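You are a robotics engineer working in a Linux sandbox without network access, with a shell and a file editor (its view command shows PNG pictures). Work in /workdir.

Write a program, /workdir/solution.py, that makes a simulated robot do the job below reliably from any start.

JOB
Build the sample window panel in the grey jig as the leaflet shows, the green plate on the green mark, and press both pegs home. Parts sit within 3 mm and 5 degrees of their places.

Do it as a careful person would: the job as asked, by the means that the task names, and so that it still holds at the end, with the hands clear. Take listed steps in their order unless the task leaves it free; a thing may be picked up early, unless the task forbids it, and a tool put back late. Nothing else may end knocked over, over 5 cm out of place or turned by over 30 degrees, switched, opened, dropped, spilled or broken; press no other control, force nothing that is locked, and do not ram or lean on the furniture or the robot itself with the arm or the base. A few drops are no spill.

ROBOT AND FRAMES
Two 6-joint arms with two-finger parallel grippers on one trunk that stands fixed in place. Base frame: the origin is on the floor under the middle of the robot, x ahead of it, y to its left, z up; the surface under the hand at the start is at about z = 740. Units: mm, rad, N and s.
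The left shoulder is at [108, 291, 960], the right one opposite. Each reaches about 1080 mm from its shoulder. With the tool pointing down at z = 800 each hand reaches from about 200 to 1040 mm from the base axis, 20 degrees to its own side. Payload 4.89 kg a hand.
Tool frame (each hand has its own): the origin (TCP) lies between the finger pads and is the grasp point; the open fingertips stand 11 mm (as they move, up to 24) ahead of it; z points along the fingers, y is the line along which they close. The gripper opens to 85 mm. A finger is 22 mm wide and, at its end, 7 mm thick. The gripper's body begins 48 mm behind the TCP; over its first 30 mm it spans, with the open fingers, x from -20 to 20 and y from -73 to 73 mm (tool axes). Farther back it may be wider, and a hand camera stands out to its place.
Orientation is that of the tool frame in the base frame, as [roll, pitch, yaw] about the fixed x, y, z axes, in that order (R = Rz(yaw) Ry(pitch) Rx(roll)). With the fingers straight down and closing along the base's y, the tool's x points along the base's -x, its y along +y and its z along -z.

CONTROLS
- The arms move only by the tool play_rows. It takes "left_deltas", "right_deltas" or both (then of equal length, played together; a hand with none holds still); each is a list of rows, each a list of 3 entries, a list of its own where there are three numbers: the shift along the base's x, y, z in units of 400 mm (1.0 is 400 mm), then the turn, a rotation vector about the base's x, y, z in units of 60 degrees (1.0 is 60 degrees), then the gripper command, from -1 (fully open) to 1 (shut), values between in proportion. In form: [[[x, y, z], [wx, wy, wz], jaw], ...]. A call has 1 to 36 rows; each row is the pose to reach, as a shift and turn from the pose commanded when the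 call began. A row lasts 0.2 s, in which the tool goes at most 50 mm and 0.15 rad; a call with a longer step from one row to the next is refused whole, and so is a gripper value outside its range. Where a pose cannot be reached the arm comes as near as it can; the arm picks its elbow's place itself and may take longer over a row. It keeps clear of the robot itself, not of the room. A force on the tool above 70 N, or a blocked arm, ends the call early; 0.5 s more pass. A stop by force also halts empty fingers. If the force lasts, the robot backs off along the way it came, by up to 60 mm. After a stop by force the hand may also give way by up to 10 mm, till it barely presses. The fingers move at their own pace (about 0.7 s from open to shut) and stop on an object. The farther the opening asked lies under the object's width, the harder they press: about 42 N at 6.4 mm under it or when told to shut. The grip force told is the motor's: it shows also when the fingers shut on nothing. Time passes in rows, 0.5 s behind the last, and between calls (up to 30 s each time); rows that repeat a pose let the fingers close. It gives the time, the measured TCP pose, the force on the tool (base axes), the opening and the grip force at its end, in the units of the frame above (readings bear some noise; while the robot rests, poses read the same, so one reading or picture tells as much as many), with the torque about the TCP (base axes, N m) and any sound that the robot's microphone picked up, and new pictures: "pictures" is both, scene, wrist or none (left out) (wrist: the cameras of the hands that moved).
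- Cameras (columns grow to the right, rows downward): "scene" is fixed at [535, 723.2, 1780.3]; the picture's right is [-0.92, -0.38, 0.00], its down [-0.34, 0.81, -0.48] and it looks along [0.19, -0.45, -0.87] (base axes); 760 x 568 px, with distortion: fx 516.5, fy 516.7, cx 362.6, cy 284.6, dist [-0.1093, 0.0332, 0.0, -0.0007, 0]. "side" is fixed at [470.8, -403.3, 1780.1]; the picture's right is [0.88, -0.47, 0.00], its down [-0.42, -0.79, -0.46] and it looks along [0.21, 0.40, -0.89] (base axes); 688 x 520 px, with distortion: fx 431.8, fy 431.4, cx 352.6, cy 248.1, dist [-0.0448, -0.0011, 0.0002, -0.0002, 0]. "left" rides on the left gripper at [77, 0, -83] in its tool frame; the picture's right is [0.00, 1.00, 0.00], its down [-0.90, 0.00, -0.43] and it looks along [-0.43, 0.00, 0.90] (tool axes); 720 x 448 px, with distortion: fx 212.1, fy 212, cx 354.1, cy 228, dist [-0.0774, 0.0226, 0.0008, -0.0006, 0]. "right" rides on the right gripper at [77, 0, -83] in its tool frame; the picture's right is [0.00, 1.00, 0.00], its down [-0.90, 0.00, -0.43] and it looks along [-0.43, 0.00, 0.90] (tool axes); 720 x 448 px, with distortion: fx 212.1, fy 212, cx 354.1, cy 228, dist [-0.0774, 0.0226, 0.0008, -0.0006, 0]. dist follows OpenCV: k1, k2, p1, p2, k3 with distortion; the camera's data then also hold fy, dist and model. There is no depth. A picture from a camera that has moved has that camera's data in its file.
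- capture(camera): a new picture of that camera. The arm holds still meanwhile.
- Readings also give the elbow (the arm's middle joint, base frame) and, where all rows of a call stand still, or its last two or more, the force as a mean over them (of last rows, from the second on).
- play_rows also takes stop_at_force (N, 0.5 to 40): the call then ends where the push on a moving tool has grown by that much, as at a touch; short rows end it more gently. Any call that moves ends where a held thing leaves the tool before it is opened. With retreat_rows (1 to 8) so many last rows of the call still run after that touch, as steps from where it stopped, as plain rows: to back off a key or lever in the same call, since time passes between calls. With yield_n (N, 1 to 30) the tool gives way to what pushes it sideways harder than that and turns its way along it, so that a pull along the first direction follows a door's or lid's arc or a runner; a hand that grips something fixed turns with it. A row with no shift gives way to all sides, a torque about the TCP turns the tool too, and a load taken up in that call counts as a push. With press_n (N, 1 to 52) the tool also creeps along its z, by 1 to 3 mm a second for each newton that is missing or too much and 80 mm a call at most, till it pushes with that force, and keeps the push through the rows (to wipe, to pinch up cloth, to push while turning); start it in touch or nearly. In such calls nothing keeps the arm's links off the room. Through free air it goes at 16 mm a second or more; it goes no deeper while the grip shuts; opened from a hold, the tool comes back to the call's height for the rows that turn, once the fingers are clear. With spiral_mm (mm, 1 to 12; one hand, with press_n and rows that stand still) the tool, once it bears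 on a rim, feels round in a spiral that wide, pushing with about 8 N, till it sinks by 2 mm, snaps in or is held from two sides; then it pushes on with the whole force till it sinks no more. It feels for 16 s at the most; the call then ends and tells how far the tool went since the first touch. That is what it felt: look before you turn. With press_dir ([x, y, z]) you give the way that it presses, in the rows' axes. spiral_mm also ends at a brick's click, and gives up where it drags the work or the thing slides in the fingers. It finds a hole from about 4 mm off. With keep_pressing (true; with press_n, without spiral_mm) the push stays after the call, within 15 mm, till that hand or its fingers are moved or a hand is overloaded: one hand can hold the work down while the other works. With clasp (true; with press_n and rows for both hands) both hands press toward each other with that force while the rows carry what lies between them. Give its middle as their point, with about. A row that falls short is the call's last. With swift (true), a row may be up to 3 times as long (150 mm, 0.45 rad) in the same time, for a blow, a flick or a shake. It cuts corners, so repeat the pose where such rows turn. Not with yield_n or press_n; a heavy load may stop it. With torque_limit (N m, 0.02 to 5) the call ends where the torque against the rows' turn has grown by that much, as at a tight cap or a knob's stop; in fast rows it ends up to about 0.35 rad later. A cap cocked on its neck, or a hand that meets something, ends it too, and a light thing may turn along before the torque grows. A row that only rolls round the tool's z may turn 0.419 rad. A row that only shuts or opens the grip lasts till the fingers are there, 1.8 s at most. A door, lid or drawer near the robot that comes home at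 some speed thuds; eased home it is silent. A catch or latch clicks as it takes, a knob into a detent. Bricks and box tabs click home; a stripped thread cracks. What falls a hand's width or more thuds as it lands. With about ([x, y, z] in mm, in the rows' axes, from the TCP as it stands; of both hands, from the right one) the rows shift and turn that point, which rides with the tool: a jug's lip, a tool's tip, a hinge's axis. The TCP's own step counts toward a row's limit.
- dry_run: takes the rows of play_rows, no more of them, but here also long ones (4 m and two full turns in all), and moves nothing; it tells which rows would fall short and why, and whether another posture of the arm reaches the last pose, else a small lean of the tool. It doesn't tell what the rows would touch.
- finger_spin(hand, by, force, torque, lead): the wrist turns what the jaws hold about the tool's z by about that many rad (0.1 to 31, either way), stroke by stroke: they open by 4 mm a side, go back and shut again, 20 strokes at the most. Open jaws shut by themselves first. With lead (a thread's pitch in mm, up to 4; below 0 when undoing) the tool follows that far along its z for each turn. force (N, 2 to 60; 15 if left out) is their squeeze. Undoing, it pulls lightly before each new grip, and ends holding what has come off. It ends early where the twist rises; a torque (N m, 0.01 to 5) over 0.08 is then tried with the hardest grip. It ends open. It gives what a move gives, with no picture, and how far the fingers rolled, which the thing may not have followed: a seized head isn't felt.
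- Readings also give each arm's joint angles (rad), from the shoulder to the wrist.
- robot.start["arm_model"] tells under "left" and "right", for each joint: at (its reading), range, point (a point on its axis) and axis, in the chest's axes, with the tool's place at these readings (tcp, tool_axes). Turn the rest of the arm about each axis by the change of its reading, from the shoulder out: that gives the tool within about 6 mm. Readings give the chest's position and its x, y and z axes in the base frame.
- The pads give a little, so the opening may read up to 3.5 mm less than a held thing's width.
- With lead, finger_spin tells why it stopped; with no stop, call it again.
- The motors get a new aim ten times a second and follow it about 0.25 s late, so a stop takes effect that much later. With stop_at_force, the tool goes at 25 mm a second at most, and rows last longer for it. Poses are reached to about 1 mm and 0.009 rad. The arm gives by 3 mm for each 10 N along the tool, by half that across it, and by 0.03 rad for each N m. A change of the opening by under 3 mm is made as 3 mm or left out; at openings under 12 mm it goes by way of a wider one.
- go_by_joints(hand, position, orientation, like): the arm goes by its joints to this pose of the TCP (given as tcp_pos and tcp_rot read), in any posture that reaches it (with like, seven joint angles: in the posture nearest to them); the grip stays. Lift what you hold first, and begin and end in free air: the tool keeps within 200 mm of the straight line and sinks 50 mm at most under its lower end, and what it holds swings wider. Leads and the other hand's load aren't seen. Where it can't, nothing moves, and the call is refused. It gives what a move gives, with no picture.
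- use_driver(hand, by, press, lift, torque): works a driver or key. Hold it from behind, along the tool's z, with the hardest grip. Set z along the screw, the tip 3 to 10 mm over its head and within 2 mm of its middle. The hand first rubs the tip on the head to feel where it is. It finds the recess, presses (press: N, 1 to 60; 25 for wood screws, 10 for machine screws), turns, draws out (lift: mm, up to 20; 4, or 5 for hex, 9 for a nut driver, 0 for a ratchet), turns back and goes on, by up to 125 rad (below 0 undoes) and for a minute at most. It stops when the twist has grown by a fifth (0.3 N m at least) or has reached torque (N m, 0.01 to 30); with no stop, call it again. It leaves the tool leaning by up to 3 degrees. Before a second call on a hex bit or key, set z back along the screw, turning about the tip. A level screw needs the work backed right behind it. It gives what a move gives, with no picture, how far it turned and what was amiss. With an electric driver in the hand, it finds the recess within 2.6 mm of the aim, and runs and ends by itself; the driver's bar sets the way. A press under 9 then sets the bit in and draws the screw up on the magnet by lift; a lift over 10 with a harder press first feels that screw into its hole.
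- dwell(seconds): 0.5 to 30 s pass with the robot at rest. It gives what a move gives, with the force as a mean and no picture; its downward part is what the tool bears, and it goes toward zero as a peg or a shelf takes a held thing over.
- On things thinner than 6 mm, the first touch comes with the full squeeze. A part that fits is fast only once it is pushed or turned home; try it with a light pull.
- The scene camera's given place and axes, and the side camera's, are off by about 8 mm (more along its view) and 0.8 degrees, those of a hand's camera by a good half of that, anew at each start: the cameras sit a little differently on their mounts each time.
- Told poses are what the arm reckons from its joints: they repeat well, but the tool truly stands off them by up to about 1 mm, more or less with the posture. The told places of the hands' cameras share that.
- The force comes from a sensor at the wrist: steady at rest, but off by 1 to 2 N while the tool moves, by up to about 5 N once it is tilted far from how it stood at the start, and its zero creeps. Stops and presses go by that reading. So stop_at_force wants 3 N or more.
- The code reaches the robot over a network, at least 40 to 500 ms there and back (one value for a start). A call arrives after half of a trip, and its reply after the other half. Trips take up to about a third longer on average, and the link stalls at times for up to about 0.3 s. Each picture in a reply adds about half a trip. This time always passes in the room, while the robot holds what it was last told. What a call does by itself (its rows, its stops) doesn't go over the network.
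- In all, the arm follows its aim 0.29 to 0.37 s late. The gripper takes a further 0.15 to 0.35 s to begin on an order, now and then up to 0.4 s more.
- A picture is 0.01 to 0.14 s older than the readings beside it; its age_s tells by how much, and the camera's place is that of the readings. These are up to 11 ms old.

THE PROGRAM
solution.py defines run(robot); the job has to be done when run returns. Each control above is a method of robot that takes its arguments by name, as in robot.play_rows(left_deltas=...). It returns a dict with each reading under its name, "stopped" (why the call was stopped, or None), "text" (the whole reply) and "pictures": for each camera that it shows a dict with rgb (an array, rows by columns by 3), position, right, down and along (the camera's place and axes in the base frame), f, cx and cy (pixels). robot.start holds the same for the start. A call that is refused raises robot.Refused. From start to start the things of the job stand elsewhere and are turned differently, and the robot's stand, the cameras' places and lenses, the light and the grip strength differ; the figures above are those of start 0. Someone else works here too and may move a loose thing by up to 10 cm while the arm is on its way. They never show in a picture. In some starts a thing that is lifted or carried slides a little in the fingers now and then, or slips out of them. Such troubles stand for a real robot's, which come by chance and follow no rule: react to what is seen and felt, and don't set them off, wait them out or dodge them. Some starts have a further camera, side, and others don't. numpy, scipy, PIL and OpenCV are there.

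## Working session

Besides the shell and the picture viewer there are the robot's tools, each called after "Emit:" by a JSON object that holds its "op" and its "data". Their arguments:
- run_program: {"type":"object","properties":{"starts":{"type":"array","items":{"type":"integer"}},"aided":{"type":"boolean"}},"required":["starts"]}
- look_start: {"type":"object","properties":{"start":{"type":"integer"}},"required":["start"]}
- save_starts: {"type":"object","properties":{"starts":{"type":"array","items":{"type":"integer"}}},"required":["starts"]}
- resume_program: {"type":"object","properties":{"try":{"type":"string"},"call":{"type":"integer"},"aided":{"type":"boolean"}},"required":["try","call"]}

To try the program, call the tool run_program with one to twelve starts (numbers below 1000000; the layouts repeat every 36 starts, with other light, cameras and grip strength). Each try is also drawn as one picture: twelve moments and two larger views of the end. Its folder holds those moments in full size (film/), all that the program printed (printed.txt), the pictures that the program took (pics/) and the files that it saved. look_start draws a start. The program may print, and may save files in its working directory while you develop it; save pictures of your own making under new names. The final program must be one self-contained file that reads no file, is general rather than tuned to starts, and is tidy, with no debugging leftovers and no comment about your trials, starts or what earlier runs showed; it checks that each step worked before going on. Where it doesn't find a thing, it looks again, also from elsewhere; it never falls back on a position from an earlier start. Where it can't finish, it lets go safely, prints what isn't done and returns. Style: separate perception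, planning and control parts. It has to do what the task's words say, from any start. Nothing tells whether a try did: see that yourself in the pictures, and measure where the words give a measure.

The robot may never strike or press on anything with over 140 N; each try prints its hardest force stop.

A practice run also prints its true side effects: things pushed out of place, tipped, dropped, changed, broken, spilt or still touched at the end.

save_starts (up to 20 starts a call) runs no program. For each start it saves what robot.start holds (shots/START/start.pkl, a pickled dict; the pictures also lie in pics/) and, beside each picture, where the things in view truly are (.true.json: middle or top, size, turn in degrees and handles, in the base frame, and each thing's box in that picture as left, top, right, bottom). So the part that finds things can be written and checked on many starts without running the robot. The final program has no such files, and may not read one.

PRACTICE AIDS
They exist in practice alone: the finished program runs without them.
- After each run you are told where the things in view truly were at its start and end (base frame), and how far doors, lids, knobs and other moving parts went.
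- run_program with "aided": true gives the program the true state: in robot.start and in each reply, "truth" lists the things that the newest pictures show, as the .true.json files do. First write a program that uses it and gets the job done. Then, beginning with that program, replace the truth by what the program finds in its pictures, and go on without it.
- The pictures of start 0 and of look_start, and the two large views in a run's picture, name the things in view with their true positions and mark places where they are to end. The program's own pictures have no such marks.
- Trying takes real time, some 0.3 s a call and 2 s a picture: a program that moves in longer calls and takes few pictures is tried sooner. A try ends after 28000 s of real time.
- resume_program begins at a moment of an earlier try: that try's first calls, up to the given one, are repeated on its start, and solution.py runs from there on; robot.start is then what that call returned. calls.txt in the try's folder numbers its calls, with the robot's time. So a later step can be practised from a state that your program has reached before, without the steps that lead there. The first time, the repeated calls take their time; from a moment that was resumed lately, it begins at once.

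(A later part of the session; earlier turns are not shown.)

```bash
cd /workdir && cat src/m_control.py; cat src/z_job.py
```

```text
# ======================================================================================
# Control: one arm with its gripper and camera
# ======================================================================================

COMPLIANCE = np.array([0.15, 0.15, 0.3])  # mm for each N, in the tool's axes


class Trouble(Exception):
    """A step did not work out."""


class Dropped(Trouble):
    """A part has left the fingers."""


class Link:
    """The robot and its newest readings."""

    def __init__(self, robot):
        self.robot, self.readings = robot, dict(robot.start)

    def call(self, name, **arguments):
        try:
            reply = getattr(self.robot, name)(**arguments)
        except self.robot.Refused as refusal:
            raise Trouble(f"{name} was refused: {refusal}") from refusal
        self.readings.update(reply)
        return reply


class Arm:
    """Rows count from the commanded pose, which is not told: aim keeps track of it."""

    def __init__(self, link, side):
        self.link, self.side = link, side
        self.kinematics = Kinematics(link.readings["arm_model"][side], np.array(link.readings["chest position"]))
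        self.mount = Mount()
        self.jaw = 1 - 2 * min(self.opening, 85.0) / 85
        self.aim, self.landings = self.tool, 1
        self.free_force = self.force
        self.held, self.hold = None, None  # the part in the fingers, and its pose in the tool frame
        self.watch = None

    def reading(self, name):
        return self.link.readings[f"{self.side}_{name}"]

    @property
    def told_tool(self):
        return pose(self.reading("tcp_pos"), Rotation.from_euler("xyz", self.reading("tcp_rot")).as_matrix())

    @property
    def tool(self):
        return self.mount.arm_error @ self.told_tool

    @property
    def pads(self):
        return self.tool @ pose(Z * 9)

    def take(self, part, hold):
        self.held, self.hold, part.T = part, hold, self.tool @ hold

    def set_error(self, error):
        """Takes on how the poses that this arm tells are off."""
        self.aim = error @ inv(self.mount.arm_error) @ self.aim
        self.mount.arm_error = error

    @property
    def opening(self):
        return float(self.reading("grip_width"))

    @property
    def force(self):
        return np.array(self.reading("contact_force"))

    @property
    def push(self):
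        """The force that has come up since the last move through free air."""
        return self.force - self.free_force

    def play(self, poses, **options):
        """Plays tool poses as rows. Tells why the robot stopped early, if it did."""
        stopped = None
        while poses and not stopped:
            turns = [norm(difference(T, self.aim)[3:]) for T in poses[:36]]
            count = next((i + 1 for i, turn in enumerate(turns) if turn > 2.8), len(turns))
            steps = [difference(T, self.aim) for T in poses[:count]]
            rows = [[(s[:3] / 400).tolist(), (s[3:] / rad(60)).tolist(), float(self.jaw)] for s in steps]
            stopped = self.link.call("play_rows", **{f"{self.side}_deltas": rows}, **options)["stopped"]
            self.aim, poses = poses[count - 1], poses[count:]
        axes = self.tool[:3, :3]
        unloaded = shifted(self.tool, -axes @ (COMPLIANCE * (self.push @ axes)))
        if stopped or "press_n" in options or norm(difference(unloaded, self.aim)[:3]) > 4:
            self.aim, self.landings = unloaded, 1
        if self.held:
            self.held.T = self.tool @ self.hold
            if self.opening < 6 or "left the tool" in (stopped or ""):
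                lost, self.held = self.held, None
                raise Dropped(f"the {lost.kind.name} has slipped out of the fingers")
        return stopped

    def follow(self, poses):
        """Plays rows through free air. Each landing there tells a little more of the commanded pose."""
        stopped = self.play(poses)
        if stopped:
            raise Trouble(f"the {self.side} arm was stopped: {stopped}")
        self.free_force = self.force
        self.landings = min(self.landings + 1, 8)
        self.aim = nudged(self.aim, difference(self.tool, self.aim) / self.landings)

    def move(self, goal, shift=45.0):
        self.follow(self.kinematics.line(self.aim, goal, shift))

    def feel(self, goal, force, step=5.0):
        """Goes toward a pose till the push grows by force. Tells whether it met something."""
        return bool(self.play(self.kinematics.line(self.aim, goal, step, ease=False), stop_at_force=force))

    def ask_opening(self, width):
        """Sets the opening that the next rows carry."""
        self.jaw = float(np.clip(1 - 2 * width / 85, -1, 1))

    def set_opening(self, width):
        self.ask_opening(width)
        self.play([self.aim])

    def look(self):
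        picture = self.link.call("capture", camera=self.side)["pictures"][self.side]
        fingers_hide = self.held is None or self.held.shape in (BOARD, PEG)
        return View(picture, self.mount, self.told_tool, gripper_boxes(self.opening)[:None if fingers_hide else 2])


# ======================================================================================
# The job
# ======================================================================================

FLOOR_GUESS = 740.0 + JIG_THICKNESS
# Tool poses as x, y, z, yaw, pitch, roll (mm, degrees): in the base frame, then from the jig's middle.
JIG_SEARCH = [(660, 90, 1030, 0, 12, 0), (700, 200, 1050, -90, 10, 0), (560, -60, 1080, 20, 15, 0)]
JIG_VIEWS = [(-20, 0, 200, 0, -20, 0), (20, 0, 230, 90, 0, 0), (170, 100, 260, 0, 0, -12), (20, 10, 230, -90, 0, 0)]
BENCH_VIEWS = {
    "left": [(-60, 370, 320, -90, 0, 0), (230, 400, 290, -90, 0, 12), (200, 400, 290, 0, 10, 0), (-90, 450, 320, 0, 0, 0)],
    "right": [(0, -470, 300, 90, 0, 0), (140, -520, 280, 0, 5, 0), (-80, -420, 300, 0, 0, 0)],
}
# Views round a place: turn, distance, height over the table, pitch.
RING_VIEWS = [(0, 0, 320, 0)] + [(turn, 130, 215, 12) for turn in (-140, -75, 0, 75, 140)]
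MOST_SETBACKS, MOST_ACTIONS = 14, 70
STEPS = [(SOLE, HEAD), (STUDS,), (TRIMMERS,), (BLOCKS,), (SHEATHING,), (PEGS,)]


def listed_pose(entry, origin=np.eye(4)):
    return origin @ tool_pose(entry[:3], *rad(entry[3:]))


def mirrored(entry):
    x, y, z, yaw, pitch, roll = entry
    return x, -y, z, -yaw, pitch, -roll


class Job(Skills):
    def __init__(self, robot):
        super().__init__(robot)
        self.setbacks, self.frame_checked = 0, True

    @property
    def variation(self):
        """-1, 0 or 1, changing with each setback, so that a search is not repeated from the very same places."""
        return (self.setbacks + 1) % 3 - 1

    def survey(self):
        """Finds the jig, fits both hand cameras to it, and finds the parts."""
        views, jig = [], None
        for entry in JIG_SEARCH:
            views.append(self.look_from(self.left, listed_pose(entry)))
            jig = find_jig(views[-1:], FLOOR_GUESS) or find_jig(views, FLOOR_GUESS)
            if jig:
                break
        else:
            raise Trouble("the jig was not found")
        jig.T = flat_pose(*jig.T[:3, 3], yaw_of(jig.T))
        self.scene = Scene(jig)
        for arm in self.arms:
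            entries = JIG_VIEWS if arm is self.left else [mirrored(entry) for entry in JIG_VIEWS]
            own = [self.look_from(arm, listed_pose(entry, jig.T)) for entry in entries]
            seen = jig if arm is self.left else Body(JIG, jig.T)
            if calibrate(arm.mount, own, seen) < 0.6:
                raise Trouble(f"the {arm.side} camera could not be fitted to the jig")
            arm.set_error(jig.T @ inv(seen.T))
            views += own + [self.look_from(arm, listed_pose(entry, jig.T)) for entry in BENCH_VIEWS[arm.side]]
        for kind in (SHEATHING, STUDS, SOLE, HEAD, TRIMMERS, BLOCKS, PEG_STAND):
            self.scene.discover(kind, views)
        for part in self.scene.parts:
            self.scene.refit(part, nearest_views(views, part), 4)

    def find_missing(self, kinds):
        """Looks over the bench anew while parts of these kinds are not known."""
        views, origin = [], shifted(self.scene.jig.T, self.variation * np.array([60, 90, 0]))
        for arm in self.arms:
            if any(self.scene.missing(kind) for kind in kinds):
                arm.ask_opening(85)
                views += self.views_from(arm, [listed_pose(entry, origin) for entry in BENCH_VIEWS[arm.side]])
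                for kind in kinds:
                    self.scene.discover(kind, views)
        for kind in kinds:
            if self.scene.missing(kind):
                raise Trouble(f"a {kind.name} was not found")

    def views_from(self, arm, tools):
        """Pictures from those of these poses that the hand can get to."""
        views = []
        for tool in tools:
            with contextlib.suppress(NoWay):
                views.append(self.look_from(arm, tool))
        return views

    def inspect(self, arm):
        """Measures the frame anew, with the camera of the hand that will add to it."""
        views = self.view_jig(arm)
        for part in self.scene.seated(SOLE, HEAD, STUDS, TRIMMERS):
            if not self.is_seen_home(part, views):
                self.confirm(arm, part)
        self.frame_checked = True

    def search_near(self, kind, place):
        """Views a place from several sides, and takes stock of what lies there."""
        arm, heading = self.nearest_arm(place)
        arm.ask_opening(85)
        tools, lowest = [], max([0] + [apply(part.T, part.shape.bulk)[:, 2].max() + 80 for part in self.scene.parts])
        for turn, radius, height, pitch in RING_VIEWS:
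            tool = tool_pose([*place[:2], max(self.scene.table_z + height, lowest)], heading + rad(turn + 20 * self.variation), rad(pitch))
            tools.append(shifted(tool, radius * unit(tool[:3, 0] * [1, 1, 0])))
        self.scene.review(self.views_from(arm, tools), place, kind)
        if kind is PEGS and self.scene.missing(PEGS) and self.scene.seated(SHEATHING):
            for seat in seats_of(self.scene, PEGS)[3::12]:
                arm, heading = self.nearest_arm(seat[:3, 3])
                view = self.look_from(arm, tool_pose(seat[:3, 3] + Z * 90, heading, rad(20)))
                self.scene.discover_standing(seat, view)

    def recover(self, trouble):
        """Frees the hands after a step that failed, and finds out where the part that it was about has got to."""
        part = self.part
        self.frame_checked = False
        if isinstance(trouble, Dropped):
            self.scene.parts.remove(part)
        self.back_off()
        if any(arm.held for arm in self.arms):
            self.put_aside()
        elif part:
            self.search_near(part.kind, part.centre)
            for found in self.scene.loose(part.kind) if part.kind in self.step else []:
                found.seat = seat_taken(self.scene, found, not isinstance(trouble, NotHome))
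                if found.seated and found.kind is not PEGS:
                    self.confirm(self.nearest_arm(found.centre)[0], found)

    @property
    def step(self):
        """The kinds of the first step that is not done."""
        return next((kinds for kinds in STEPS if len(self.scene.seated(*kinds)) < sum(kind.count for kind in kinds)), ())

    def plan_seating(self, part):
        return plan_move(self.scene, self.arms, part, seats_of(self.scene, part.kind))

    def plan_clearing(self, part):
        return plan_aside(self.scene, self.arms, part)

    def move_next(self, parts):
        """Brings one of these parts nearer to its seat, first any that has fallen. If none can be taken, makes room."""
        strays = [part for part in parts if self.scene.is_stray(part)]
        move = min(filter(None, map(self.plan_seating, strays or parts)), key=lambda move: move.cost, default=None)
        if move:
            if move.final and not strays and move.part.kind is not PEGS and (move.part.kind is SHEATHING or not self.frame_checked):
                self.inspect(move.arm)
            return self.transfer(move, self.plan_seating)
        self.part = (strays or parts)[0]
        for other in self.scene.neighbours(self.part):
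            move = self.plan_clearing(other)
            if move:
                return self.transfer(move, self.plan_clearing)
        self.scene.failed_picks.clear()
        raise Trouble(f"no hand can take the {self.part.kind.name}")

    def advance(self):
        """Does the next thing that the job needs. Tells whether there was one."""
        kinds, proud = self.step, [peg for peg in self.scene.seated(PEGS) if not peg.pressed]
        if any(self.scene.missing(kind) for kind in kinds):
            self.find_missing(kinds)
        elif kinds:
            self.move_next(self.scene.loose(*kinds))
        elif proud:
            self.press_home(proud[0])
        return bool(kinds or proud)

    def build(self):
        self.survey()
        pending = None
        for _ in range(MOST_ACTIONS):
            try:
                if pending:
                    self.recover(pending)
                elif not self.advance():
                    return
                pending = None
            except Trouble as trouble:
                log("TROUBLE", trouble)
                pending, self.setbacks = trouble, self.setbacks + 1
                if self.setbacks > MOST_SETBACKS:
                    raise

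    def withdraw(self):
        """Leaves the hands empty and clear of the work."""
        with contextlib.suppress(Trouble):
            self.back_off()
            if any(arm.held for arm in self.arms):
                self.put_aside()
        for arm in self.arms:
            with contextlib.suppress(Trouble):
                self.park(arm)

    def undone(self):
        done = [part.kind for part in self.scene.seated() if part.kind is not PEGS or part.pressed] if self.scene else []
        return [f"{kind.count - done.count(kind)} x {kind.name}" for kinds in STEPS for kind in kinds if done.count(kind) < kind.count]


def run(robot):
    job = Job(robot)
    try:
        job.build()
    except Trouble as trouble:
        print("Stopped:", trouble)
    finally:
        if job.scene:
            job.withdraw()
        print("Not in place: " + ", ".join(job.undone()) if job.undone() else "The panel is built.")
```

```bash
cd /workdir && cat src/n_skills.py; cat tmp/devlog.py tmp/cfg.py tmp/drops.py
```

```text
# ======================================================================================
# Control: skills
# ======================================================================================

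GIVE = 0.8  # mm for each N by which the foot of a held part yields


class NoWay(Trouble):
    """No free path to a pose was found."""


class Snag(Trouble):
    """A held part did not go into its seat."""


class NotHome(Trouble):
    """A part that was put into its seat is not right in it."""


class Skills:
    def __init__(self, robot):
        self.link = Link(robot)
        self.left, self.right = self.arms = Arm(self.link, "left"), Arm(self.link, "right")
        self.scene = None
        self.part, self.move = None, None  # what is being worked on

    # ---- moving about ----

    def park(self, arm):
        if norm(arm.aim[:3, 3] - parking(arm)[:3, 3]) > 20:
            self.go(arm, parking(arm))

    def go(self, arm, goal):
        if self.scene:
            rows = plan_route(self.scene, arm, arm.aim, goal, arm.opening, arm.held, arm.hold)
        else:
            rows = arm.kinematics.line(arm.aim, goal)
        if rows is None:
            raise NoWay(f"the {arm.side} arm has no free way")
        if rows:
            arm.follow(rows)

    def travel(self, arm, goal):
        """Takes one hand to a pose, with the other out of its way."""
        self.park(self.right if arm is self.left else self.left)
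        self.go(arm, goal)

    def look_from(self, arm, tool, room=20):
        """Takes a picture from a tool pose, or from as near to it as the hand comes freely."""
        tool = within_reach(arm, tool)
        while self.scene and arm_clearance(self.scene, arm, tool, arm.opening) < room:
            tool = within_reach(arm, shifted(tool, Z * 20))
        self.travel(arm, tool)
        return arm.look()

    def nearest_arm(self, point):
        """The arm that is nearest to a point, and the heading from its base to there."""
        arm = min(self.arms, key=lambda arm: norm(point - arm.kinematics.base))
        return arm, np.arctan2(*(point - arm.kinematics.base)[1::-1])

    # ---- taking and leaving ----

    def check_place(self, part, view):
        """Updates a loose part and its neighbours from a view, in which it has to be where it was."""
        if not self.scene.find_again(part, [view]):
            raise Trouble(f"the {part.kind.name} is not where it was")
        for other in self.scene.loose():
            if other is not part and is_level(other.shape, other.T) and norm(other.centre - part.centre) < 200:
                self.scene.refit(other, [view], 5)

    def pick(self, move):
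        """Takes a part from in front of the hand and lifts it."""
        arm, part, grasp = move.arm, move.part, move.grasp
        out, tool = way_out(part.T, grasp), part.T @ grasp.tool
        rise = max(apply(part.T, part.shape.bulk) @ out) + 12 - apply(tool, Z * finger_tip(grasp.width)) @ out
        arm.ask_opening(grasp.opening)
        arm.move(shifted(tool, out * rise))
        self.check_place(part, arm.look())
        tool = part.T @ grasp.tool
        if norm(difference(shifted(tool, out * rise), arm.aim) * [1, 1, 1, 50, 50, 50]) > 2:
            arm.move(shifted(tool, out * rise))
        if arm.feel(tool, 8) and (arm.tool - tool)[:3, 3] @ out > 2.5:
            self.scene.failed_picks.append(tool)
            raise Trouble(f"the fingers met something at the {part.kind.name}")
        arm.set_opening(0)
        log("   gripped", arm.opening, arm.reading("gripper_force"), arm.push)
        if not grasp.width - 4 < arm.opening < (grasp.width + 4 if move.final else grasp.opening - 2):
            arm.set_opening(grasp.opening)
            self.scene.failed_picks.append(tool)
            raise Trouble(f"the fingers did not close on the {part.kind.name}")
        arm.take(part, hold_of(grasp, inv(part.T) @ arm.tool))
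        if move.final and part.kind is not PEGS:
            arm.watch = HoldWatch(part, arm.look(), arm.pads)
        arm.move(shifted(arm.aim, Z * LIFT), 30)

    def release(self, move):
        arm, out = move.arm, way_out(move.part.T, move.grasp)
        arm.held = None
        arm.set_opening(move.grasp.width + 10)
        arm.move(shifted(arm.aim, out * LIFT), 30)

    def set_down(self, move):
        arm = move.arm
        tool = move.goal @ inv(arm.hold)
        self.travel(arm, shifted(tool, Z * LIFT))
        arm.feel(shifted(tool, Z * 8), 5)
        arm.feel(shifted(arm.aim, -Z * 18), 4, 1.8)
        log("   set down", tool_error(arm, tool), arm.push)
        move.part.T = move.goal
        self.release(move)

    def press(self, point, force, rub=0.0):
        """Presses down on a point with the shut fingers, circling by rub. Tells how far above it they came to rest."""
        arm, heading = self.nearest_arm(point)
        tool = tool_pose(point + Z * finger_tip(0), heading)
        arm.ask_opening(0)
        self.travel(arm, shifted(tool, Z * 75))
        if arm.feel(shifted(tool, Z * 25), 4) or arm.feel(shifted(tool, -Z * 8), 4, 3):
            for _ in range(4):
                before = arm.tool[2, 3]
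                arm.play([shifted(arm.aim, offset) for offset in circle(rub, 7)] + [arm.aim], press_n=force)
                log("      pressed", tool_error(arm, tool), arm.push)
                if before - arm.tool[2, 3] < 0.7:
                    break
        height = arm.tool[2, 3] - tool[2, 3]
        arm.move(shifted(arm.tool, Z * 60), 20)
        return height

    # ---- seating ----

    def check_hold(self, arm):
        """Measures how the held part sits in the fingers; gives the angle by which it has swung there."""
        part, before = arm.held, arm.hold
        T = arm.watch.follow(arm.look(), part.T, arm.pads)
        if T is None:
            raise Trouble(f"the {part.kind.name} is not seen in the fingers")
        arm.take(part, inv(arm.tool) @ T)
        return abs(difference(arm.hold, before)[4])

    def guide(self, arm, poses, force=25):
        """Takes the held part through these poses. Tells whether it was stopped."""
        return bool(arm.play([T @ inv(arm.hold) for T in poses], stop_at_force=force))

    def slide(self, arm, start, way):
        """Slides the held part from a pose till it bears on a wall. Tells how far it was sent and where it first touched.

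        A wall that belongs to a loose part gives way, so a light push counts too if it lasts.
        """
        touches = []
        for sent in np.arange(1.2, 9, 1.2):
            self.guide(arm, straight(arm.aim @ arm.hold, shifted(start, way * sent)))
            log("      slide", round(sent, 1), tool_error(arm), "F", arm.push @ _state["seat"][:3, :3])
            push = -arm.push @ way
            touches = touches + [sent - push * GIVE] if push > 0.9 else []
            if push > 1.8 or len(touches) > 1:
                return sent, min(touches)
        raise Snag(f"the {arm.held.kind.name} met no wall")

    def enter(self, arm, entry, depth):
        """Starts the held part into its seat corner first, the way one does it by hand. Gives the seat as it was felt.

        The corner dips in well clear of the walls and is slid against the end wall. The other end follows and
        feels for its own wall; then both are slid against the side walls, and the part is righted.
        """
        lengthwise, sideways = entry.outward
        rise, roll, inside, aside = depth + 5, rad(14), -3.5, -4.0
        arm.move(entry.pose(inside, aside, -8, rise, roll) @ inv(arm.hold), 20)
        arm.follow([arm.aim] * 2)
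        self.guide(arm, straight(arm.aim @ arm.hold, entry.pose(inside, aside, depth, rise, roll), 5, 1))
        sent, first = np.array(self.slide(arm, entry.pose(-1.5, aside, depth, rise, roll), lengthwise)) - 1.5
        self.guide(arm, straight(arm.aim @ arm.hold, entry.pose(sent, aside, depth, 0, roll), 4, 1))
        _, play = self.slide(arm, entry.pose(first, aside, depth, 0, roll), -lengthwise)
        along = first - play / 2
        across = self.slide(arm, entry.pose(along, -2.5, depth, 0, roll), sideways)[1] - 2.5 + depth * np.tan(roll)
        self.guide(arm, straight(arm.aim @ arm.hold, entry.pose(along, across + 0.8, depth), 6, 2))
        log("      righted", round(first, 1), round(play, 1), round(across, 1), tool_error(arm), "F", arm.push @ _state["seat"][:3, :3])
        felt = shifted(entry.seat, lengthwise * along + sideways * (across - 0.6))
        self.guide(arm, straight(arm.aim @ arm.hold, shifted(felt, Z * (entry.rim - depth)), 1, 2))
        return felt

    def lower(self, arm, seat, heights):
        """Works the held part down to these heights over its seat, giving way to its side walls."""
        for height in heights:
            stopped = self.guide(arm, rocking(arm.aim @ arm.hold, shifted(seat, Z * height), arm.held.shape.size[0]), 20)
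            log("      lowered", height, stopped, tool_error(arm), "F", arm.push @ _state["seat"][:3, :3])
            if self.check_hold(arm) * arm.held.shape.size[0] / 2 > 4 or stopped:
                raise Snag(f"the {arm.held.kind.name} has caught")
            push = arm.push @ seat[:3, 1]
            seat = seat @ pose(Y * np.clip(push - np.clip(push, -0.8, 0.8), -2, 2) * GIVE)
        return seat

    def fit_beam(self, arm, seat, attempt):
        """Takes the held beam from over its seat down into it."""
        part = arm.held
        entry = Entry(part, seat, arm.kinematics.base)
        if attempt % 2:
            entry = Entry(part, seat, apply(seat, entry.corner * [-1, 1, 1]))
        last = max(release_height(part), 3)
        stages = [height for height in (entry.rim - 14, entry.rim - 36) if height > last + 4]
        felt = self.lower(arm, self.enter(arm, entry, (5.5, 7.0, 4.5)[attempt % 3]), stages + [last])
        if not release_height(part):
            arm.feel(shifted(felt, -Z * 4) @ inv(arm.hold), 7, 1.5)
        return seat

    def lay_board(self, arm, seat, attempt):
        arm.move(shifted(seat, Z * 16) @ inv(arm.hold), 20)
        arm.feel(shifted(seat, -Z * 4) @ inv(arm.hold), 3.5, 1.5)
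        return seat

    def sight_hole(self, arm, seat):
        """Measures the held peg and the board's hole in one picture. Gives the peg's seat under that hole."""
        peg, mouth = arm.held, apply(seat, X * PEG.neck)
        over = shifted(seat, Z * (PEG_SHANK + 12)) @ inv(arm.hold)
        arm.move(shifted(over, -26 * unit(over[:3, 0] * [1, 1, 0])), 20)
        arm.follow([arm.aim] * 2)
        view, face = arm.look(), apply(peg.T, -X * PEG.end)
        hole, head = find_ring(BOARD_HOLE, mouth, view, (4, 0.3)), find_ring(PEG_FACE, face, view, (4, 6))
        if head is None:
            raise Trouble("the peg is not seen in the fingers")
        log("      sighted", None if hole is None else (hole - mouth) @ flat(over), (head - face) @ flat(over), "misfit", board_misfit(self.scene, mouth) @ flat(over))
        arm.take(peg, inv(arm.tool) @ shifted(peg.T, head - face))
        return seat if hole is None else shifted(seat, hole - mouth)

    def probe(self, arm, rim, spread):
        """Dabs the held peg about a tool pose, at which its tip is level with a hole's rim, till it sinks in.

        It is lifted between dabs, since dragging its tip would swing it round in the fingers.
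        """
        for offset in [np.zeros(3)] + circle(spread / 2, 6) + circle(spread, 12):
            above = shifted(rim, offset + Z * 2.5)
            lifted = shifted(arm.aim, Z * max(above[2, 3] - arm.aim[2, 3], 0))
            arm.play([lifted] * 2 + arm.kinematics.line(lifted, above, 10) + [above])
            arm.feel(shifted(above, -Z * 10.5), 5, 1.3)
            log("      dab", offset @ flat(rim), (arm.tool - rim)[:3, 3] @ flat(rim), arm.push @ flat(rim))
            if rim[2, 3] - arm.tool[2, 3] > 5.5:
                return shifted(rim, offset)
        raise Trouble("the peg did not find its hole")

    def start_peg(self, arm, seat, attempt):
        """Sets the held peg through the board's hole into the plate's. On the way it draws the board into line."""
        misfit = board_misfit(self.scene, seat[:3, 3])
        rim = shifted(self.sight_hole(arm, seat), Z * PEG_SHANK) @ inv(arm.hold)
        self.probe(arm, shifted(self.probe(arm, rim, 4.0), misfit - Z * BOARD_THICKNESS), 3.6)
        return shifted(seat, misfit)

    def seat(self, move):
        """Carries the held part to its seat and puts it in."""
        arm, part, seat = move.arm, move.part, move.goal
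        put_in = {SHEATHING: self.lay_board, PEGS: self.start_peg}.get(part.kind, self.fit_beam)
        _state["seat"] = seat
        self.travel(arm, shifted(seat, Z * LIFT) @ inv(arm.hold))
        for attempt in range(3):
            if part.kind is not PEGS:
                self.check_hold(arm)
            if not can_release(self.scene, arm, part, move.grasp, seat, arm.hold, True):
                break
            try:
                part.T = part.seat = put_in(arm, seat, attempt)
                log("   down", tool_error(arm), arm.push)
                return self.release(move)
            except Snag as snag:
                log("SNAG", snag)
                arm.play(arm.kinematics.line(arm.aim, shifted(arm.aim, Z * (seat[2, 3] + LIFT + 15 - part.centre[2])), 10))
        raise Trouble(f"the {part.kind.name} does not go in as it is held")

    # ---- checking ----

    def block_is_home(self, arm, block):
        height = self.press(apply(block.seat, Z * BLOCK.size[2] / 2), 15)
        log("   block height", round(height, 1))
        block.T = shifted(block.seat, Z * height)
        return abs(height) < TOLERANCE

    def peg_is_upright(self, arm, peg):
        face = apply(peg.seat, -X * (PEG.end + release_height(peg)))
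        head = find_ring(PEG_FACE, face, arm.look(), (4, 8))
        log("   peg stands", None if head is None else head - face)
        return head is not None and norm((head - face)[:2]) < 4

    def view_jig(self, arm):
        """Two pictures of the jig, from far enough apart to tell heights well."""
        arm.ask_opening(85)
        return [self.look_from(arm, self.scene.jig.T @ tool_pose((x, y, 160), pitch=rad(-20))) for x, y in ((30, -55), (120, 55))]

    def is_seen_home(self, part, views):
        seen = self.scene.refit_seated(part, views)
        log("   seated at", seen, show(inv(self.scene.jig.T) @ part.T), off_seat(part, part.seat).ravel())
        return seen and np.abs(off_seat(part, part.seat)).max() < TOLERANCE

    def timber_is_home(self, arm, part):
        """Measures a beam or the board, closer if in doubt, and presses down an end that stands proud."""
        if self.is_seen_home(part, [arm.look()]):
            return True
        for _ in range(3):
            if self.is_seen_home(part, self.view_jig(arm)):
                return True
            heights = off_seat(part, part.seat)[:, 2]
            if heights.max() < 2 or part.kind is SHEATHING:
                break
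            x, _, z = part.shape.size / 2
            self.press(apply(part.seat, ((x - 25) * np.sign(heights[1] - heights[0]), 0, z)), 20)
        return False

    def confirm(self, arm, part):
        """Makes sure that a part lies right in its seat."""
        self.part = part
        if not {BLOCKS: self.block_is_home, PEGS: self.peg_is_upright}.get(part.kind, self.timber_is_home)(arm, part):
            part.seat = None
            raise NotHome(f"the {part.kind.name} is not home")

    def press_home(self, peg):
        """Presses a started peg right down. One that binds is worked loose with a circling press."""
        self.part = peg
        for force, rub in ((45, 0), (25, 3), (50, 0)):
            height = self.press(apply(peg.seat, -X * PEG.end), force, rub)
            log("   peg height", round(height, 1))
            peg.T = shifted(peg.seat, Z * height)
            if abs(height) < 2 and not rub:
                peg.pressed = True
                return
        peg.seat = None
        raise NotHome("a peg does not go home")

    # ---- whole moves ----

    def transfer(self, move, plan):
        """Looks at a part from where it will be taken, plans anew from what is seen, and carries the move out."""
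        def hover():
            return shifted(part.T @ move.grasp.tool, way_out(part.T, move.grasp) * LIFT)

        part = self.part = move.part
        for _ in range(3):
            arm = move.arm
            arm.ask_opening(85 if is_level(part.shape, part.T) and part.kind is not PEGS else move.grasp.opening)
            self.check_place(part, self.look_from(arm, hover(), 0))
            move = self.move = plan(part)
            if not move:
                raise Trouble(f"no hand can take the {part.kind.name}")
            if move.arm is arm:
                break
        log("move", part.kind.name, gdesc(move), show(part.T))
        if norm(difference(hover(), move.arm.aim) * [1, 1, 1, 99, 99, 99]) > 25:
            self.travel(move.arm, hover())
        self.pick(move)
        if move.final:
            self.seat(move)
            self.confirm(move.arm, part)
        else:
            self.set_down(move)

    def back_off(self):
        """Raises the hands that are low, straight up."""
        for arm in self.arms:
            if arm.aim[2, 3] < self.scene.table_z + 170:
                arm.play(arm.kinematics.line(arm.aim, within_reach(arm, shifted(arm.aim, Z * 100), 2), 15))

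    def put_aside(self):
        """Puts the held part down on a free place, or else back where it was, so that it can be taken anew."""
        arm, part, grasp = self.move[:3]
        places = (place for turns in range(len(RESTS)) for place in staging_places(self.scene, part, turns))
        usable = (place for place in places if (place @ inv(arm.hold))[2, 2] < -0.5
                  and can_release(self.scene, arm, part, grasp, place, arm.hold, False))
        self.set_down(self.move._replace(goal=next(usable, self.move.start)))


# ---- development only ----
import time as _time, pickle as _pickle
np.set_printoptions(precision=1, suppress=True, linewidth=170)
_state = {"calls": 0, "job": None}
def log(*a):
    with open("log.txt", "a") as f: print("[%d]" % _state["calls"], *a, file=f)
def show(T): return np.r_[T[:3, 3], np.degrees(Rotation.from_matrix(T[:3, :3]).as_euler('xyz'))].round(2).tolist()
def tool_error(arm, tool=None):
    if arm.held is None: return "off %s" % difference(arm.tool, tool)[:3]
    if tool is None: tool = _state["seat"] @ inv(arm.hold)
    if arm.held.shape is PEG: return "off %s" % difference(arm.tool, tool)[:3]
    d = difference(arm.tool @ arm.hold, tool @ arm.hold); R = (tool @ arm.hold)[:3, :3]
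    return "off(part axes) %s mrad %s" % (d[:3] @ R, d[3:] @ R * 1000)
def gdesc(m):
    G = m.grasp.tool; z = G[:3, 2]; y = G[:3, 1]; tip = G[:3, 3] + z * finger_tip(m.grasp.width)
    return '%s%s c%.1f (s%.0f p%.0f r%.0f d%.0f)' % (m.arm.side[0].upper(), '' if m.final else '*', m.grasp.cost, tip[0], np.degrees(np.arcsin(z[0])), np.degrees(np.arcsin(y[2])), m.part.shape.size[2] / 2 - tip[2])
_call = Link.call
def _logged_call(self, name, **k):
    _state["calls"] += 1
    r = _call(self, name, **k)
    if r.get("stopped") and "stop_at_force" not in k: log("STOP", r["stopped"])
    return r
Link.call = _logged_call
_fit = fit_pose
def fit_pose(body, views, *a, **k):
    T0 = body.T; s = _fit(body, views, *a, **k); _state.setdefault("shares", []).append(round(s, 2)); return s
def _wrap(name):
    f = getattr(Scene, name)
    if isinstance(Scene.__dict__[name], staticmethod): f0 = f; f = lambda self, *a, **k: f0(*a, **k)
    def g(self, *a, **k):
        body = a[0] if isinstance(a[0], Body) else self.jig
        T0 = body.T; _state["shares"] = []; r = f(self, *a, **k); d = difference(body.T, T0); R = T0[:3, :3]
        if name != "refit" or len(a) < 3: log("   ", name, getattr(getattr(body, "kind", None), "name", ""), r, _state["shares"], d[:3] @ R, d[3:] @ R * 1000)
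        return r
    setattr(Scene, name, g)
for _n in ("refit", "refit_seated"): _wrap(_n)
_follow = HoldWatch.follow
def _logged_follow(self, *a):
    r = _follow(self, *a); f = lambda v: (v * [1, 1, 1, 1e3, 1e3, 1e3])[[0, 1, 2, 4]]; m = _state["merit"]
    log("      watch", m[0][0], max(m[0]), f(m[1]), f(m[2]), "NONE" if r is None else "CHANGED" if abs(slip_between(r, a[1], a[2])[4]) > 1e-5 else ""); return r
HoldWatch.follow = _logged_follow
_survey = Job.survey
def _logged_survey(self):
    _survey(self)
    log("right error", show(inv(self.scene.jig.T) @ self.right.mount.arm_error @ self.scene.jig.T), "mounts", show(self.left.mount.T), show(self.right.mount.T))
    log("jig", show(self.scene.jig.T), [(p.kind.name[:4], np.rint(p.centre[:2]).tolist(), round(np.degrees(yaw_of(p.T)))) for p in self.scene.parts])
Job.survey = _logged_survey
_look = Arm.look
def _logged_look(self):
    v = _look(self); job = _state["job"]
    if job is not None and job.scene is not None:
        _state.setdefault("looks", []).append(dict(call=_state["calls"], side=self.side, told=v.told, mount=(self.mount.T, self.mount.arm_error, self.mount.balance), opening=self.opening, jig=job.scene.jig.T, parts=[(p.kind.name, p.T, p.seated, p is self.held) for p in job.scene.parts]))
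        _pickle.dump(_state["looks"], open("looks.pkl", "wb"))
    return v
Arm.look = _logged_look
_init = Skills.__init__
def _logged_init(self, robot):
    _init(self, robot); _state["job"] = self
Skills.__init__ = _logged_init

_run = run
def run(robot):
    import traceback
    try: _run(robot)
    except Exception as e: log(traceback.format_exc()); print("CRASH", repr(e)[:80])
_dbg = []
def flat(T): return expm(Z * yaw_of(T))

_SEED = 1
_CHANCE = {"sole": 0.04, "head": 0.04, "stud": 0.06, "trim": 0.08, "insu": 0.08, "boar": 0.35, "peg": 0.3}


# ---- drop harness ----
_DROP = dict(rng=None, when=None, count={}, chance=_CHANCE)
_pick = Skills.pick
def _harness_pick(self, move):
    if _DROP["rng"] is None: _DROP["rng"] = np.random.default_rng(int(np.asarray(self.link.robot.start["pictures"]["scene"]["rgb"]).sum()) + _SEED)
    rng, kind = _DROP["rng"], move.part.kind
    key = (kind.name, len(self.scene.seated(kind))); _DROP["when"] = None
    if key not in _DROP["count"]:
        _DROP["count"][key] = 1
        if rng.random() < _DROP["chance"].get(kind.name[:4], 0): _DROP["when"] = int(rng.choice([0, 1, 2], p=[0.2, 0.65, 0.15]))
    _DROP["calls"] = 0
    _pick(self, move)
Skills.pick = _harness_pick
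_arm_follow = Arm.follow
def _harness_follow(self, poses):
    if self.held and _DROP["when"] is not None:
        _DROP["calls"] += 1
        if _DROP["calls"] > _DROP["when"]:
            _DROP["when"] = None; k = int(_DROP["rng"].integers(1 if len(poses) > 1 else 0, len(poses)))
            if k > 30: self.play(poses[:k - 6]); poses = poses[k - 6:]; k = 6
            poses = (poses + [poses[-1]] * 3)[:k + 3]; jaw = float(np.clip(1 - 2 * (self.opening + 9) / 85, -1, 1))
            rows = [[(s[:3] / 400).tolist(), (s[3:] / rad(60)).tolist(), 1.0 if i < k else jaw] for i, s in enumerate(difference(T, self.aim) for T in poses)]
            self.link.call("play_rows", **{f"{self.side}_deltas": rows}); self.aim = self.tool
            lost, self.held = self.held, None; lost.T = self.tool @ self.hold; self.jaw = jaw
            log("HARNESS DROP", _DROP["calls"], k, show(lost.T))
            raise Dropped(f"the {lost.kind.name} has been dropped")
    _arm_follow(self, poses)
Arm.follow = _harness_follow
```

View /workdir/start0/pics/000_side.png

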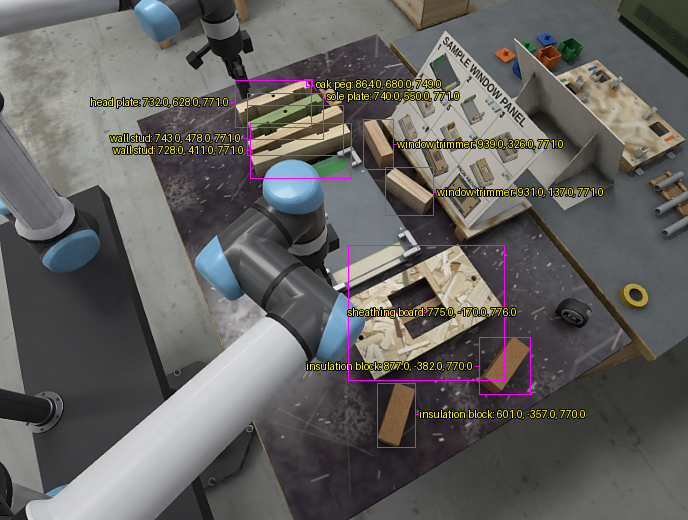

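```bash
cd /workdir && ls; ls tries 2>/dev/null | tail -30; cat tmp/ed.py; cat tmp/sum.sh; cat tmp/t20.py | head -70; cat tmp/t18.py
```

```text
build.sh
pics
runs
shots
solution.py
src
start0
tmp
def sub(p, old, new):
    p='/workdir/src/'+p if '/' not in p else p
    s=open(p).read(); assert s.count(old)==1,(p,old,s.count(old)); open(p,'w').write(s.replace(old,new))
def between(p, a, b, new):
    p='/workdir/src/'+p if '/' not in p else p
    s=open(p).read(); assert s.count(a)==1,(a,s.count(a)); i=s.index(a); j=s.index(b,i) if b else len(s); open(p,'w').write(s[:i]+new+s[j:])
#!/bin/bash
# sum.sh RUN START... : short summary of logs
r=$1; shift
for s in "$@"; do echo "== $s"; grep -E "\] move|TROUBLE|SNAG|STOP|CHANGED|NONE|Error|peg height|fallen|found|HARNESS" /workdir/runs/${r}_start$s/log.txt | grep -vE "refit board|move .* [LR] c0.0|has been dropped" | sed 's/off(part axes)//; s/  */ /g; s/time_s.*//; s/\(\.[0-9]\)[0-9]/\1/g; s/,//g' | cut -c1-125; done
__name__='x'; exec(open('ov.py').read())
class A: pass
def arms_of(start):
    S=pickle.load(open(f'../shots/{int(start)%36}/start.pkl','rb')); arms=[]
    for side in('left','right'):
        a=A(); a.side=side; a.kinematics=Kinematics(S['arm_model'][side],np.array(S['chest position'])); a.held=None; a.opening=85; a.aim=tool_pose(np.array([420,540,1050])*a.kinematics.mirror); arms.append(a)
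    return arms
def gdesc(m):
    G=m.grasp.tool; z=G[:3,2]; y=G[:3,1]; tip=G[:3,3]+z*finger_tip(m.grasp.width)
    return '%s%s c%.1f'%(m.arm.side[0].upper(),'' if m.final else '*',m.grasp.cost)+' (s%.0f p%.0f r%.0f d%.0f)'%(tip[0],np.degrees(np.arcsin(z[0])),np.degrees(np.arcsin(y[2])),m.part.shape.size[2]/2-tip[2])
def scene_at(run,start,call): return scene_of([l for l in run_looks(run,start) if l['call']>=call][0])
"""t18.py RUN START FIRSTCALL kind [nviews]: review on the ring views"""
__name__='x'; exec(open('ov.py').read())
def test(run,start,first,kname,n=6):
    L=[l for l in run_looks(run,start) if l['call']>=first][:n]; V=[view_of(l) for l in L]; sc=scene_of(L[0]); k=[v for v in KINDS.values() if v.name.startswith(kname)][0]
    place=(V[0].mount.arm_error@V[0].told_tool)[:3,3]*[1,1,0]+Z*780; old=list(sc.parts); t=time.time(); _dbg[:]=[],[],[]
    sc.review(V,place,k); leads,guesses,trials=_dbg; new=[p for p in sc.parts if p not in old]
    print(run,start,first,k.name,'%.0fs'%(time.time()-t),len(leads),[round(t[0],2) for t in trials][:12],'gone',[p.kind.name for p in old if p not in sc.parts],[(p.kind.name,show(p.T).round(1)) for p in new])
    ims=[]
    for v in V:
        im=overlay(v,new,sc.bodies,s=1,mask=False)
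        for i,e in enumerate(leads if '-l' in sys.argv else []):
            p=v.project(e); cv2.line(im,*[tuple(np.clip(q,-999,999).astype(int)) for q in p],(255,0,255) if i<4 else (80,80,255),1)
        ims.append(im)
    return ims
a=[x for x in sys.argv[1:] if x[0]!='-']
if a: montage(test(a[0],a[1],int(a[2]),a[3],int((a+[6])[4])),2,'a.png')
```

```bash
cd /workdir && cat tmp/t24.py; cat tmp/ov.py; cat tmp/t21.py; grep -n "peg\|dab\|sighted" runs/023_start30/log.txt | cut -c1-170 | tail -32
```

```text
__name__='x'; exec(open('t20.py').read())
def crop(v,c,r=45,s=4):
    u,w=np.rint(v.project(c)).astype(int); pad=cv2.copyMakeBorder(np.clip(v.image,0,255).astype(np.uint8),r,r,r,r,0)
    return cv2.resize(pad[w:w+2*r,u:u+2*r],None,fx=s,fy=s,interpolation=cv2.INTER_CUBIC),np.array([u-r,w-r])
def draw(v,body,im,o,s=4,others=()):
    m=match_edges(body,v,2,others,None)
    if m is None: return
    e,_=edge_errors(body,m); px=v.project(apply(body.T,m['points']))
    for p,ee,w in zip(px,e,m['weight']): cv2.circle(im,tuple(np.rint((p-o+0.5)*s).astype(int)),2,(0,255,255) if abs(ee)<1 and w>0.15 else (255,0,0),-1)
if 'show' in sys.argv:
  ims=[]
  for s,c in ((23,555),(34,380),(35,636),(35,565),(30,529),(34,469)):
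    l=min(run_looks('023',s),key=lambda l:abs(l['call']-c)); v=view_of(l); sc=scene_of(l)
    p=min(sc.loose(PEGS),key=lambda p:norm(p.centre-v.eye))
    a,o=crop(v,p.centre); b,_=crop(in_brown(v),p.centre); b=np.clip(b*3.,0,255).astype(np.uint8)
    t=Body(PEG,p.T); sh=fit_pose(t,[in_brown(v)],[10,10,1,.003,.003,.5],(8,4,3,2),sc.others(p),CRISP_EDGES); draw(in_brown(v),t,b,o,others=sc.others(p))
    cv2.putText(a,f'{s}/{c} {sh:.2f}',(5,20),0,.6,(255,255,0),2); ims+=[a,b]
  montage(ims,4,'a.png')
if 'hand' in sys.argv:
  ims=[]
  for s,c in ((30,572),(30,537),(9,388),(34,423),(34,491),(22,498),(24,729),(24,671)):
    l=min(run_looks('023',s),key=lambda l:abs(l['call']-c)); M=Mount(); M.T,M.arm_error,M.balance=l['mount']; v=loadview(l['file'],M,l['opening'],False); sc=scene_of(l)
    p=[p for p in sc.parts if p.held][0]; face=apply(p.T,-X*PEG.end)
    a,o=crop(v,face,60,3); t=Body(PEG_FACE,pose(face)); 
    for q in v.project(apply(t.T,PEG_FACE.samples[:,0])): cv2.circle(a,tuple(np.rint((q-o+0.5)*3).astype(int)),1,(0,255,0),-1)
    h=find_ring(PEG_FACE,face,v,(4,6))
    if h is not None: draw(v,Body(PEG_FACE,pose(h)),a,o,3)
    cv2.putText(a,f'{s}/{c} {None if h is None else (h-face).round(1)}',(5,20),0,.5,(255,255,0),1); ims+=[a]
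  montage(ims,4,'a.png')
if 'at' in sys.argv:
  ims=[]
  for a_ in sys.argv[2:]:
    s,c=map(int,a_.split('/'))
    l=min(run_looks('023',s),key=lambda l:abs(l['call']-c)); v=view_of(l); sc=scene_of(l)
    p=min(sc.loose(PEGS),key=lambda p:norm(p.centre-v.eye))
    a,o=crop(v,p.centre); b,_=crop(in_brown(v),p.centre); b=np.clip(b*3.,0,255).astype(np.uint8)
    t=Body(PEG,p.T); sh=fit_pose(t,[in_brown(v)],[10,10,1,.003,.003,.5],(8,4,3,2),sc.others(p),CRISP_EDGES); draw(in_brown(v),t,b,o,others=sc.others(p))
    cv2.putText(a,f'{s}/{c} {sh:.2f}',(5,20),0,.6,(255,255,0),2); ims+=[a,b]
  montage(ims,4,'a.png')
"""ov.py RUN START CALL... : overlay of the model as it was AFTER the look at these calls (or before with -b)"""
exec(open('/workdir/tmp/dev.py').read())
KINDS={v.name:v for v in list(globals().values()) if isinstance(v,Kind)}
def run_looks(run,start):
    d=f'/workdir/runs/{run}_start{start}'; L=pickle.load(open(d+'/looks.pkl','rb'))
    P=[(f,json.load(open(f[:-4]+'.json'))) for f in sorted(glob.glob(d+'/pics/*.png')) if 'left' in f or 'right' in f]
    for l in L:
        l['file']=min(P,key=lambda p:norm(np.array(p[1]['position'])-l['told'][:3,3])+100*norm(np.array(p[1]['along'])-l['told'][:3,2]))[0]
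    return L
def view_of(l):
    M=Mount(); M.T,M.arm_error,M.balance=l['mount']; return loadview(l['file'],M,l['opening'],any(h and n!='board' for n,T,s,h in l['parts']))
def scene_of(l):
    sc=Scene(Body(JIG,l['jig']))
    for n,T,seated,held in l['parts']:
        p=Part(KINDS[n],T); p.seat=T if seated else None; p.held=held; sc.parts.append(p)
    return sc
if __name__=='__main__':
    a=[x for x in sys.argv[1:] if x[0]!='-']; L=run_looks(a[0],a[1]); ims=[]
    for c in map(int,a[2:]):
        l=min(L,key=lambda l:abs(l['call']-c)); v=view_of(l); sc=scene_of(l)
        im=overlay(v,[] if '-r' in sys.argv else sc.parts,sc.bodies,s=2 if len(a)==3 else 1,mask=False); cv2.putText(im,str(l['call']),(5,20),0,.7,(255,255,0),2); ims.append(im)
    montage(ims,1 if len(ims)==1 else 2,'/workdir/tmp/a.png')
__name__='x'; exec(open('t8.py').read())
def built(s):
    sc,arms=true_scene(s)
    for kinds in((SOLE,HEAD),(STUDS,),(TRIMMERS,),(BLOCKS,),(SHEATHING,)):
        for k in kinds:
            for p in sc.loose(k): p.T=p.seat=seats_of(sc,k)[0]
    return sc,arms
if 'list' in sys.argv:
  for s in range(36):
    sc,arms=built(s)
    print(s,np.rint(sc.jig.T[:2,3]),[(np.rint(t['centre'][:2]).tolist(),t.get('yaw'),int(norm(np.array(t['centre'][:2])-arms[0].kinematics.base[:2]))) for t in truth(s) if 'peg' in t['name']])
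if 'plan' in sys.argv:
  for s in range(36):
    out=[]
    for flip in (0,np.pi):
      sc,arms=built(s); t0=time.time()
      for p,t in zip(sc.loose(PEGS),[t for t in truth(s) if 'peg' in t['name']]): p.T=lying(PEG,flat_pose(*t['centre'][:2],740,rad(t['yaw'])+flip))
      n=0
      while sc.loose(PEGS) and n<8:
        n+=1
        ms=[plan_move(sc,arms,p,seats_of(sc,PEGS)) for p in sc.loose(PEGS)]
        if not any(ms): out.append('FAIL'); break
        m=min((m for m in ms if m),key=lambda m:m.cost)
        out.append('%s%s%.1f'%(m.arm.side[0].upper(),'' if m.final else '*',m.grasp.cost))
        m.part.T=m.goal; m.part.seat=m.goal if m.final else None
      out.append('(%.0fs) |'%(time.time()-t0))
    print(s,' '.join(out),flush=True)
if 'map' in sys.argv:
  par=int(sys.argv[-1])
  for s in range(par,36,2):
    sc,arms=built(s); t0=time.time()
    for p,t in zip(sc.loose(PEGS),[t for t in truth(s) if 'peg' in t['name']]):
      rel=np.array(t['centre'][:2])-sc.jig.T[:2,3]; bad=[]
      for yaw in range(0,360,20):
        p.T=lying(PEG,flat_pose(*t['centre'][:2],740,rad(yaw)))
        if not plan_move(sc,arms,p,seats_of(sc,PEGS)): bad.append(yaw)
      if bad: print(s,np.rint(rel),np.rint(t['centre'][:2]),bad,flush=True)
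2:[34] jig [679.88, 10.37, 757.96, -0.0, 0.0, 0.01] [('boar', [725.0, -319.0], 0), ('stud', [622.0, 334.0], -2), ('stud', [686.0, 250.0], 0), ('sole', [714.0, 397.0], -18
268:[527]     refit peg True [0.67, 0.24] [0.1 0.3 0. ] [-2.4 -0.  13.4]
269:[527] move peg L c0.0 (s-7 p52 r0 d11) [682.08, 555.53, 748.86, 0.0, 10.0, 62.2]
270:[529]     refit peg True [0.69, 0.3] [ 0.5 -1.8  0.1] [  19.     0.  -107.7]
272:[537]       sighted [-0.8  0.3  0. ] [-1.1 -0.1 -2.7] misfit [-0.2 -1.1  0. ]
273:[539]       dab [0. 0. 0.] [-0.2 -0.4 -7.5] [ 0.  -0.4  0.3]
274:[541]       dab [0. 0. 0.] [-0.1 -0.1 -6.5] [-0.1 -0.5  3.5]
276:[544]    peg stands [0.5 0.6 2.6]
277:[546]     refit peg True [0.91, 0.44] [-0.2  0.1 -0. ] [-3.7  0.  20.9]
278:[546] move peg L* c0.0 (s-13 p10 r0 d20) [951.89, 419.86, 748.86, 0.0, 10.0, -160.53]
279:[550]     refit peg True [0.9, 0.33] [ 0.3 -0.5  0. ] [  7.3   0.  -41.6]
282:[563]     refit peg True [0.98, 0.46] [ 0.1 -0.6  0. ] [-0.8  0.   4.3]
283:[563] move peg R c1.5 (s-8 p45 r-0 d12) [444.77, 130.97, 748.86, 0.0, 10.0, -179.74]
284:[565]     refit peg True [0.8, 0.37] [-0.3 -0.2 -0.1] [  2.7  -0.  -15.4]
286:[572] TROUBLE the peg is not seen in the fingers
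288:[581]     refit peg True [0.76, 0.17] [ 3.6 -0.5  0.6] [  6.9  -0.  -39.4]
289:[581] move peg R c0.0 (s-7 p52 r0 d11) [445.41, 13.94, 748.86, 0.0, 10.0, 87.72]
290:[583]     refit peg True [0.73, 0.22] [ 0.5 -1.3  0.1] [ 13.    0.  -73.8]
292:[591]       sighted [-0.4  0.8  0. ] [ 1.   0.2 -0.2] misfit [-0.  -0.7  0. ]
293:[593]       dab [0. 0. 0.] [-0.3 -0.4 -7.7] [-0.  -0.3  0.5]
294:[595]       dab [0. 0. 0.] [-0.2  0.2 -3.1] [ 0.1 -0.5  0. ]
295:[597]       dab [0.  1.8 0. ] [-0.1  1.6 -2.1] [ 0.2 -0.5  1. ]
296:[599]       dab [-1.6  0.9  0. ] [-1.7  0.9 -3. ] [ 0.6 -0.3  0.5]
297:[601]       dab [-1.6 -0.9  0. ] [-1.  -1.  -3.1] [0.9 0.5 0.7]
298:[603]       dab [-0.  -1.8  0. ] [ 0.1 -1.6 -4.3] [0.8 0.3 0.1]
299:[605]       dab [ 1.6 -0.9  0. ] [ 0.7 -1.1 -4.1] [-0.3  0.   0.6]
300:[607]       dab [1.6 0.9 0. ] [ 1.7 -0.3 -6. ] [-2.5 -1.5 -0.5]
302:[610]    peg stands [ 1.1 -1.9  1.2]
305:[617]    peg height 0.3
308:[624]    peg height 0.3
```

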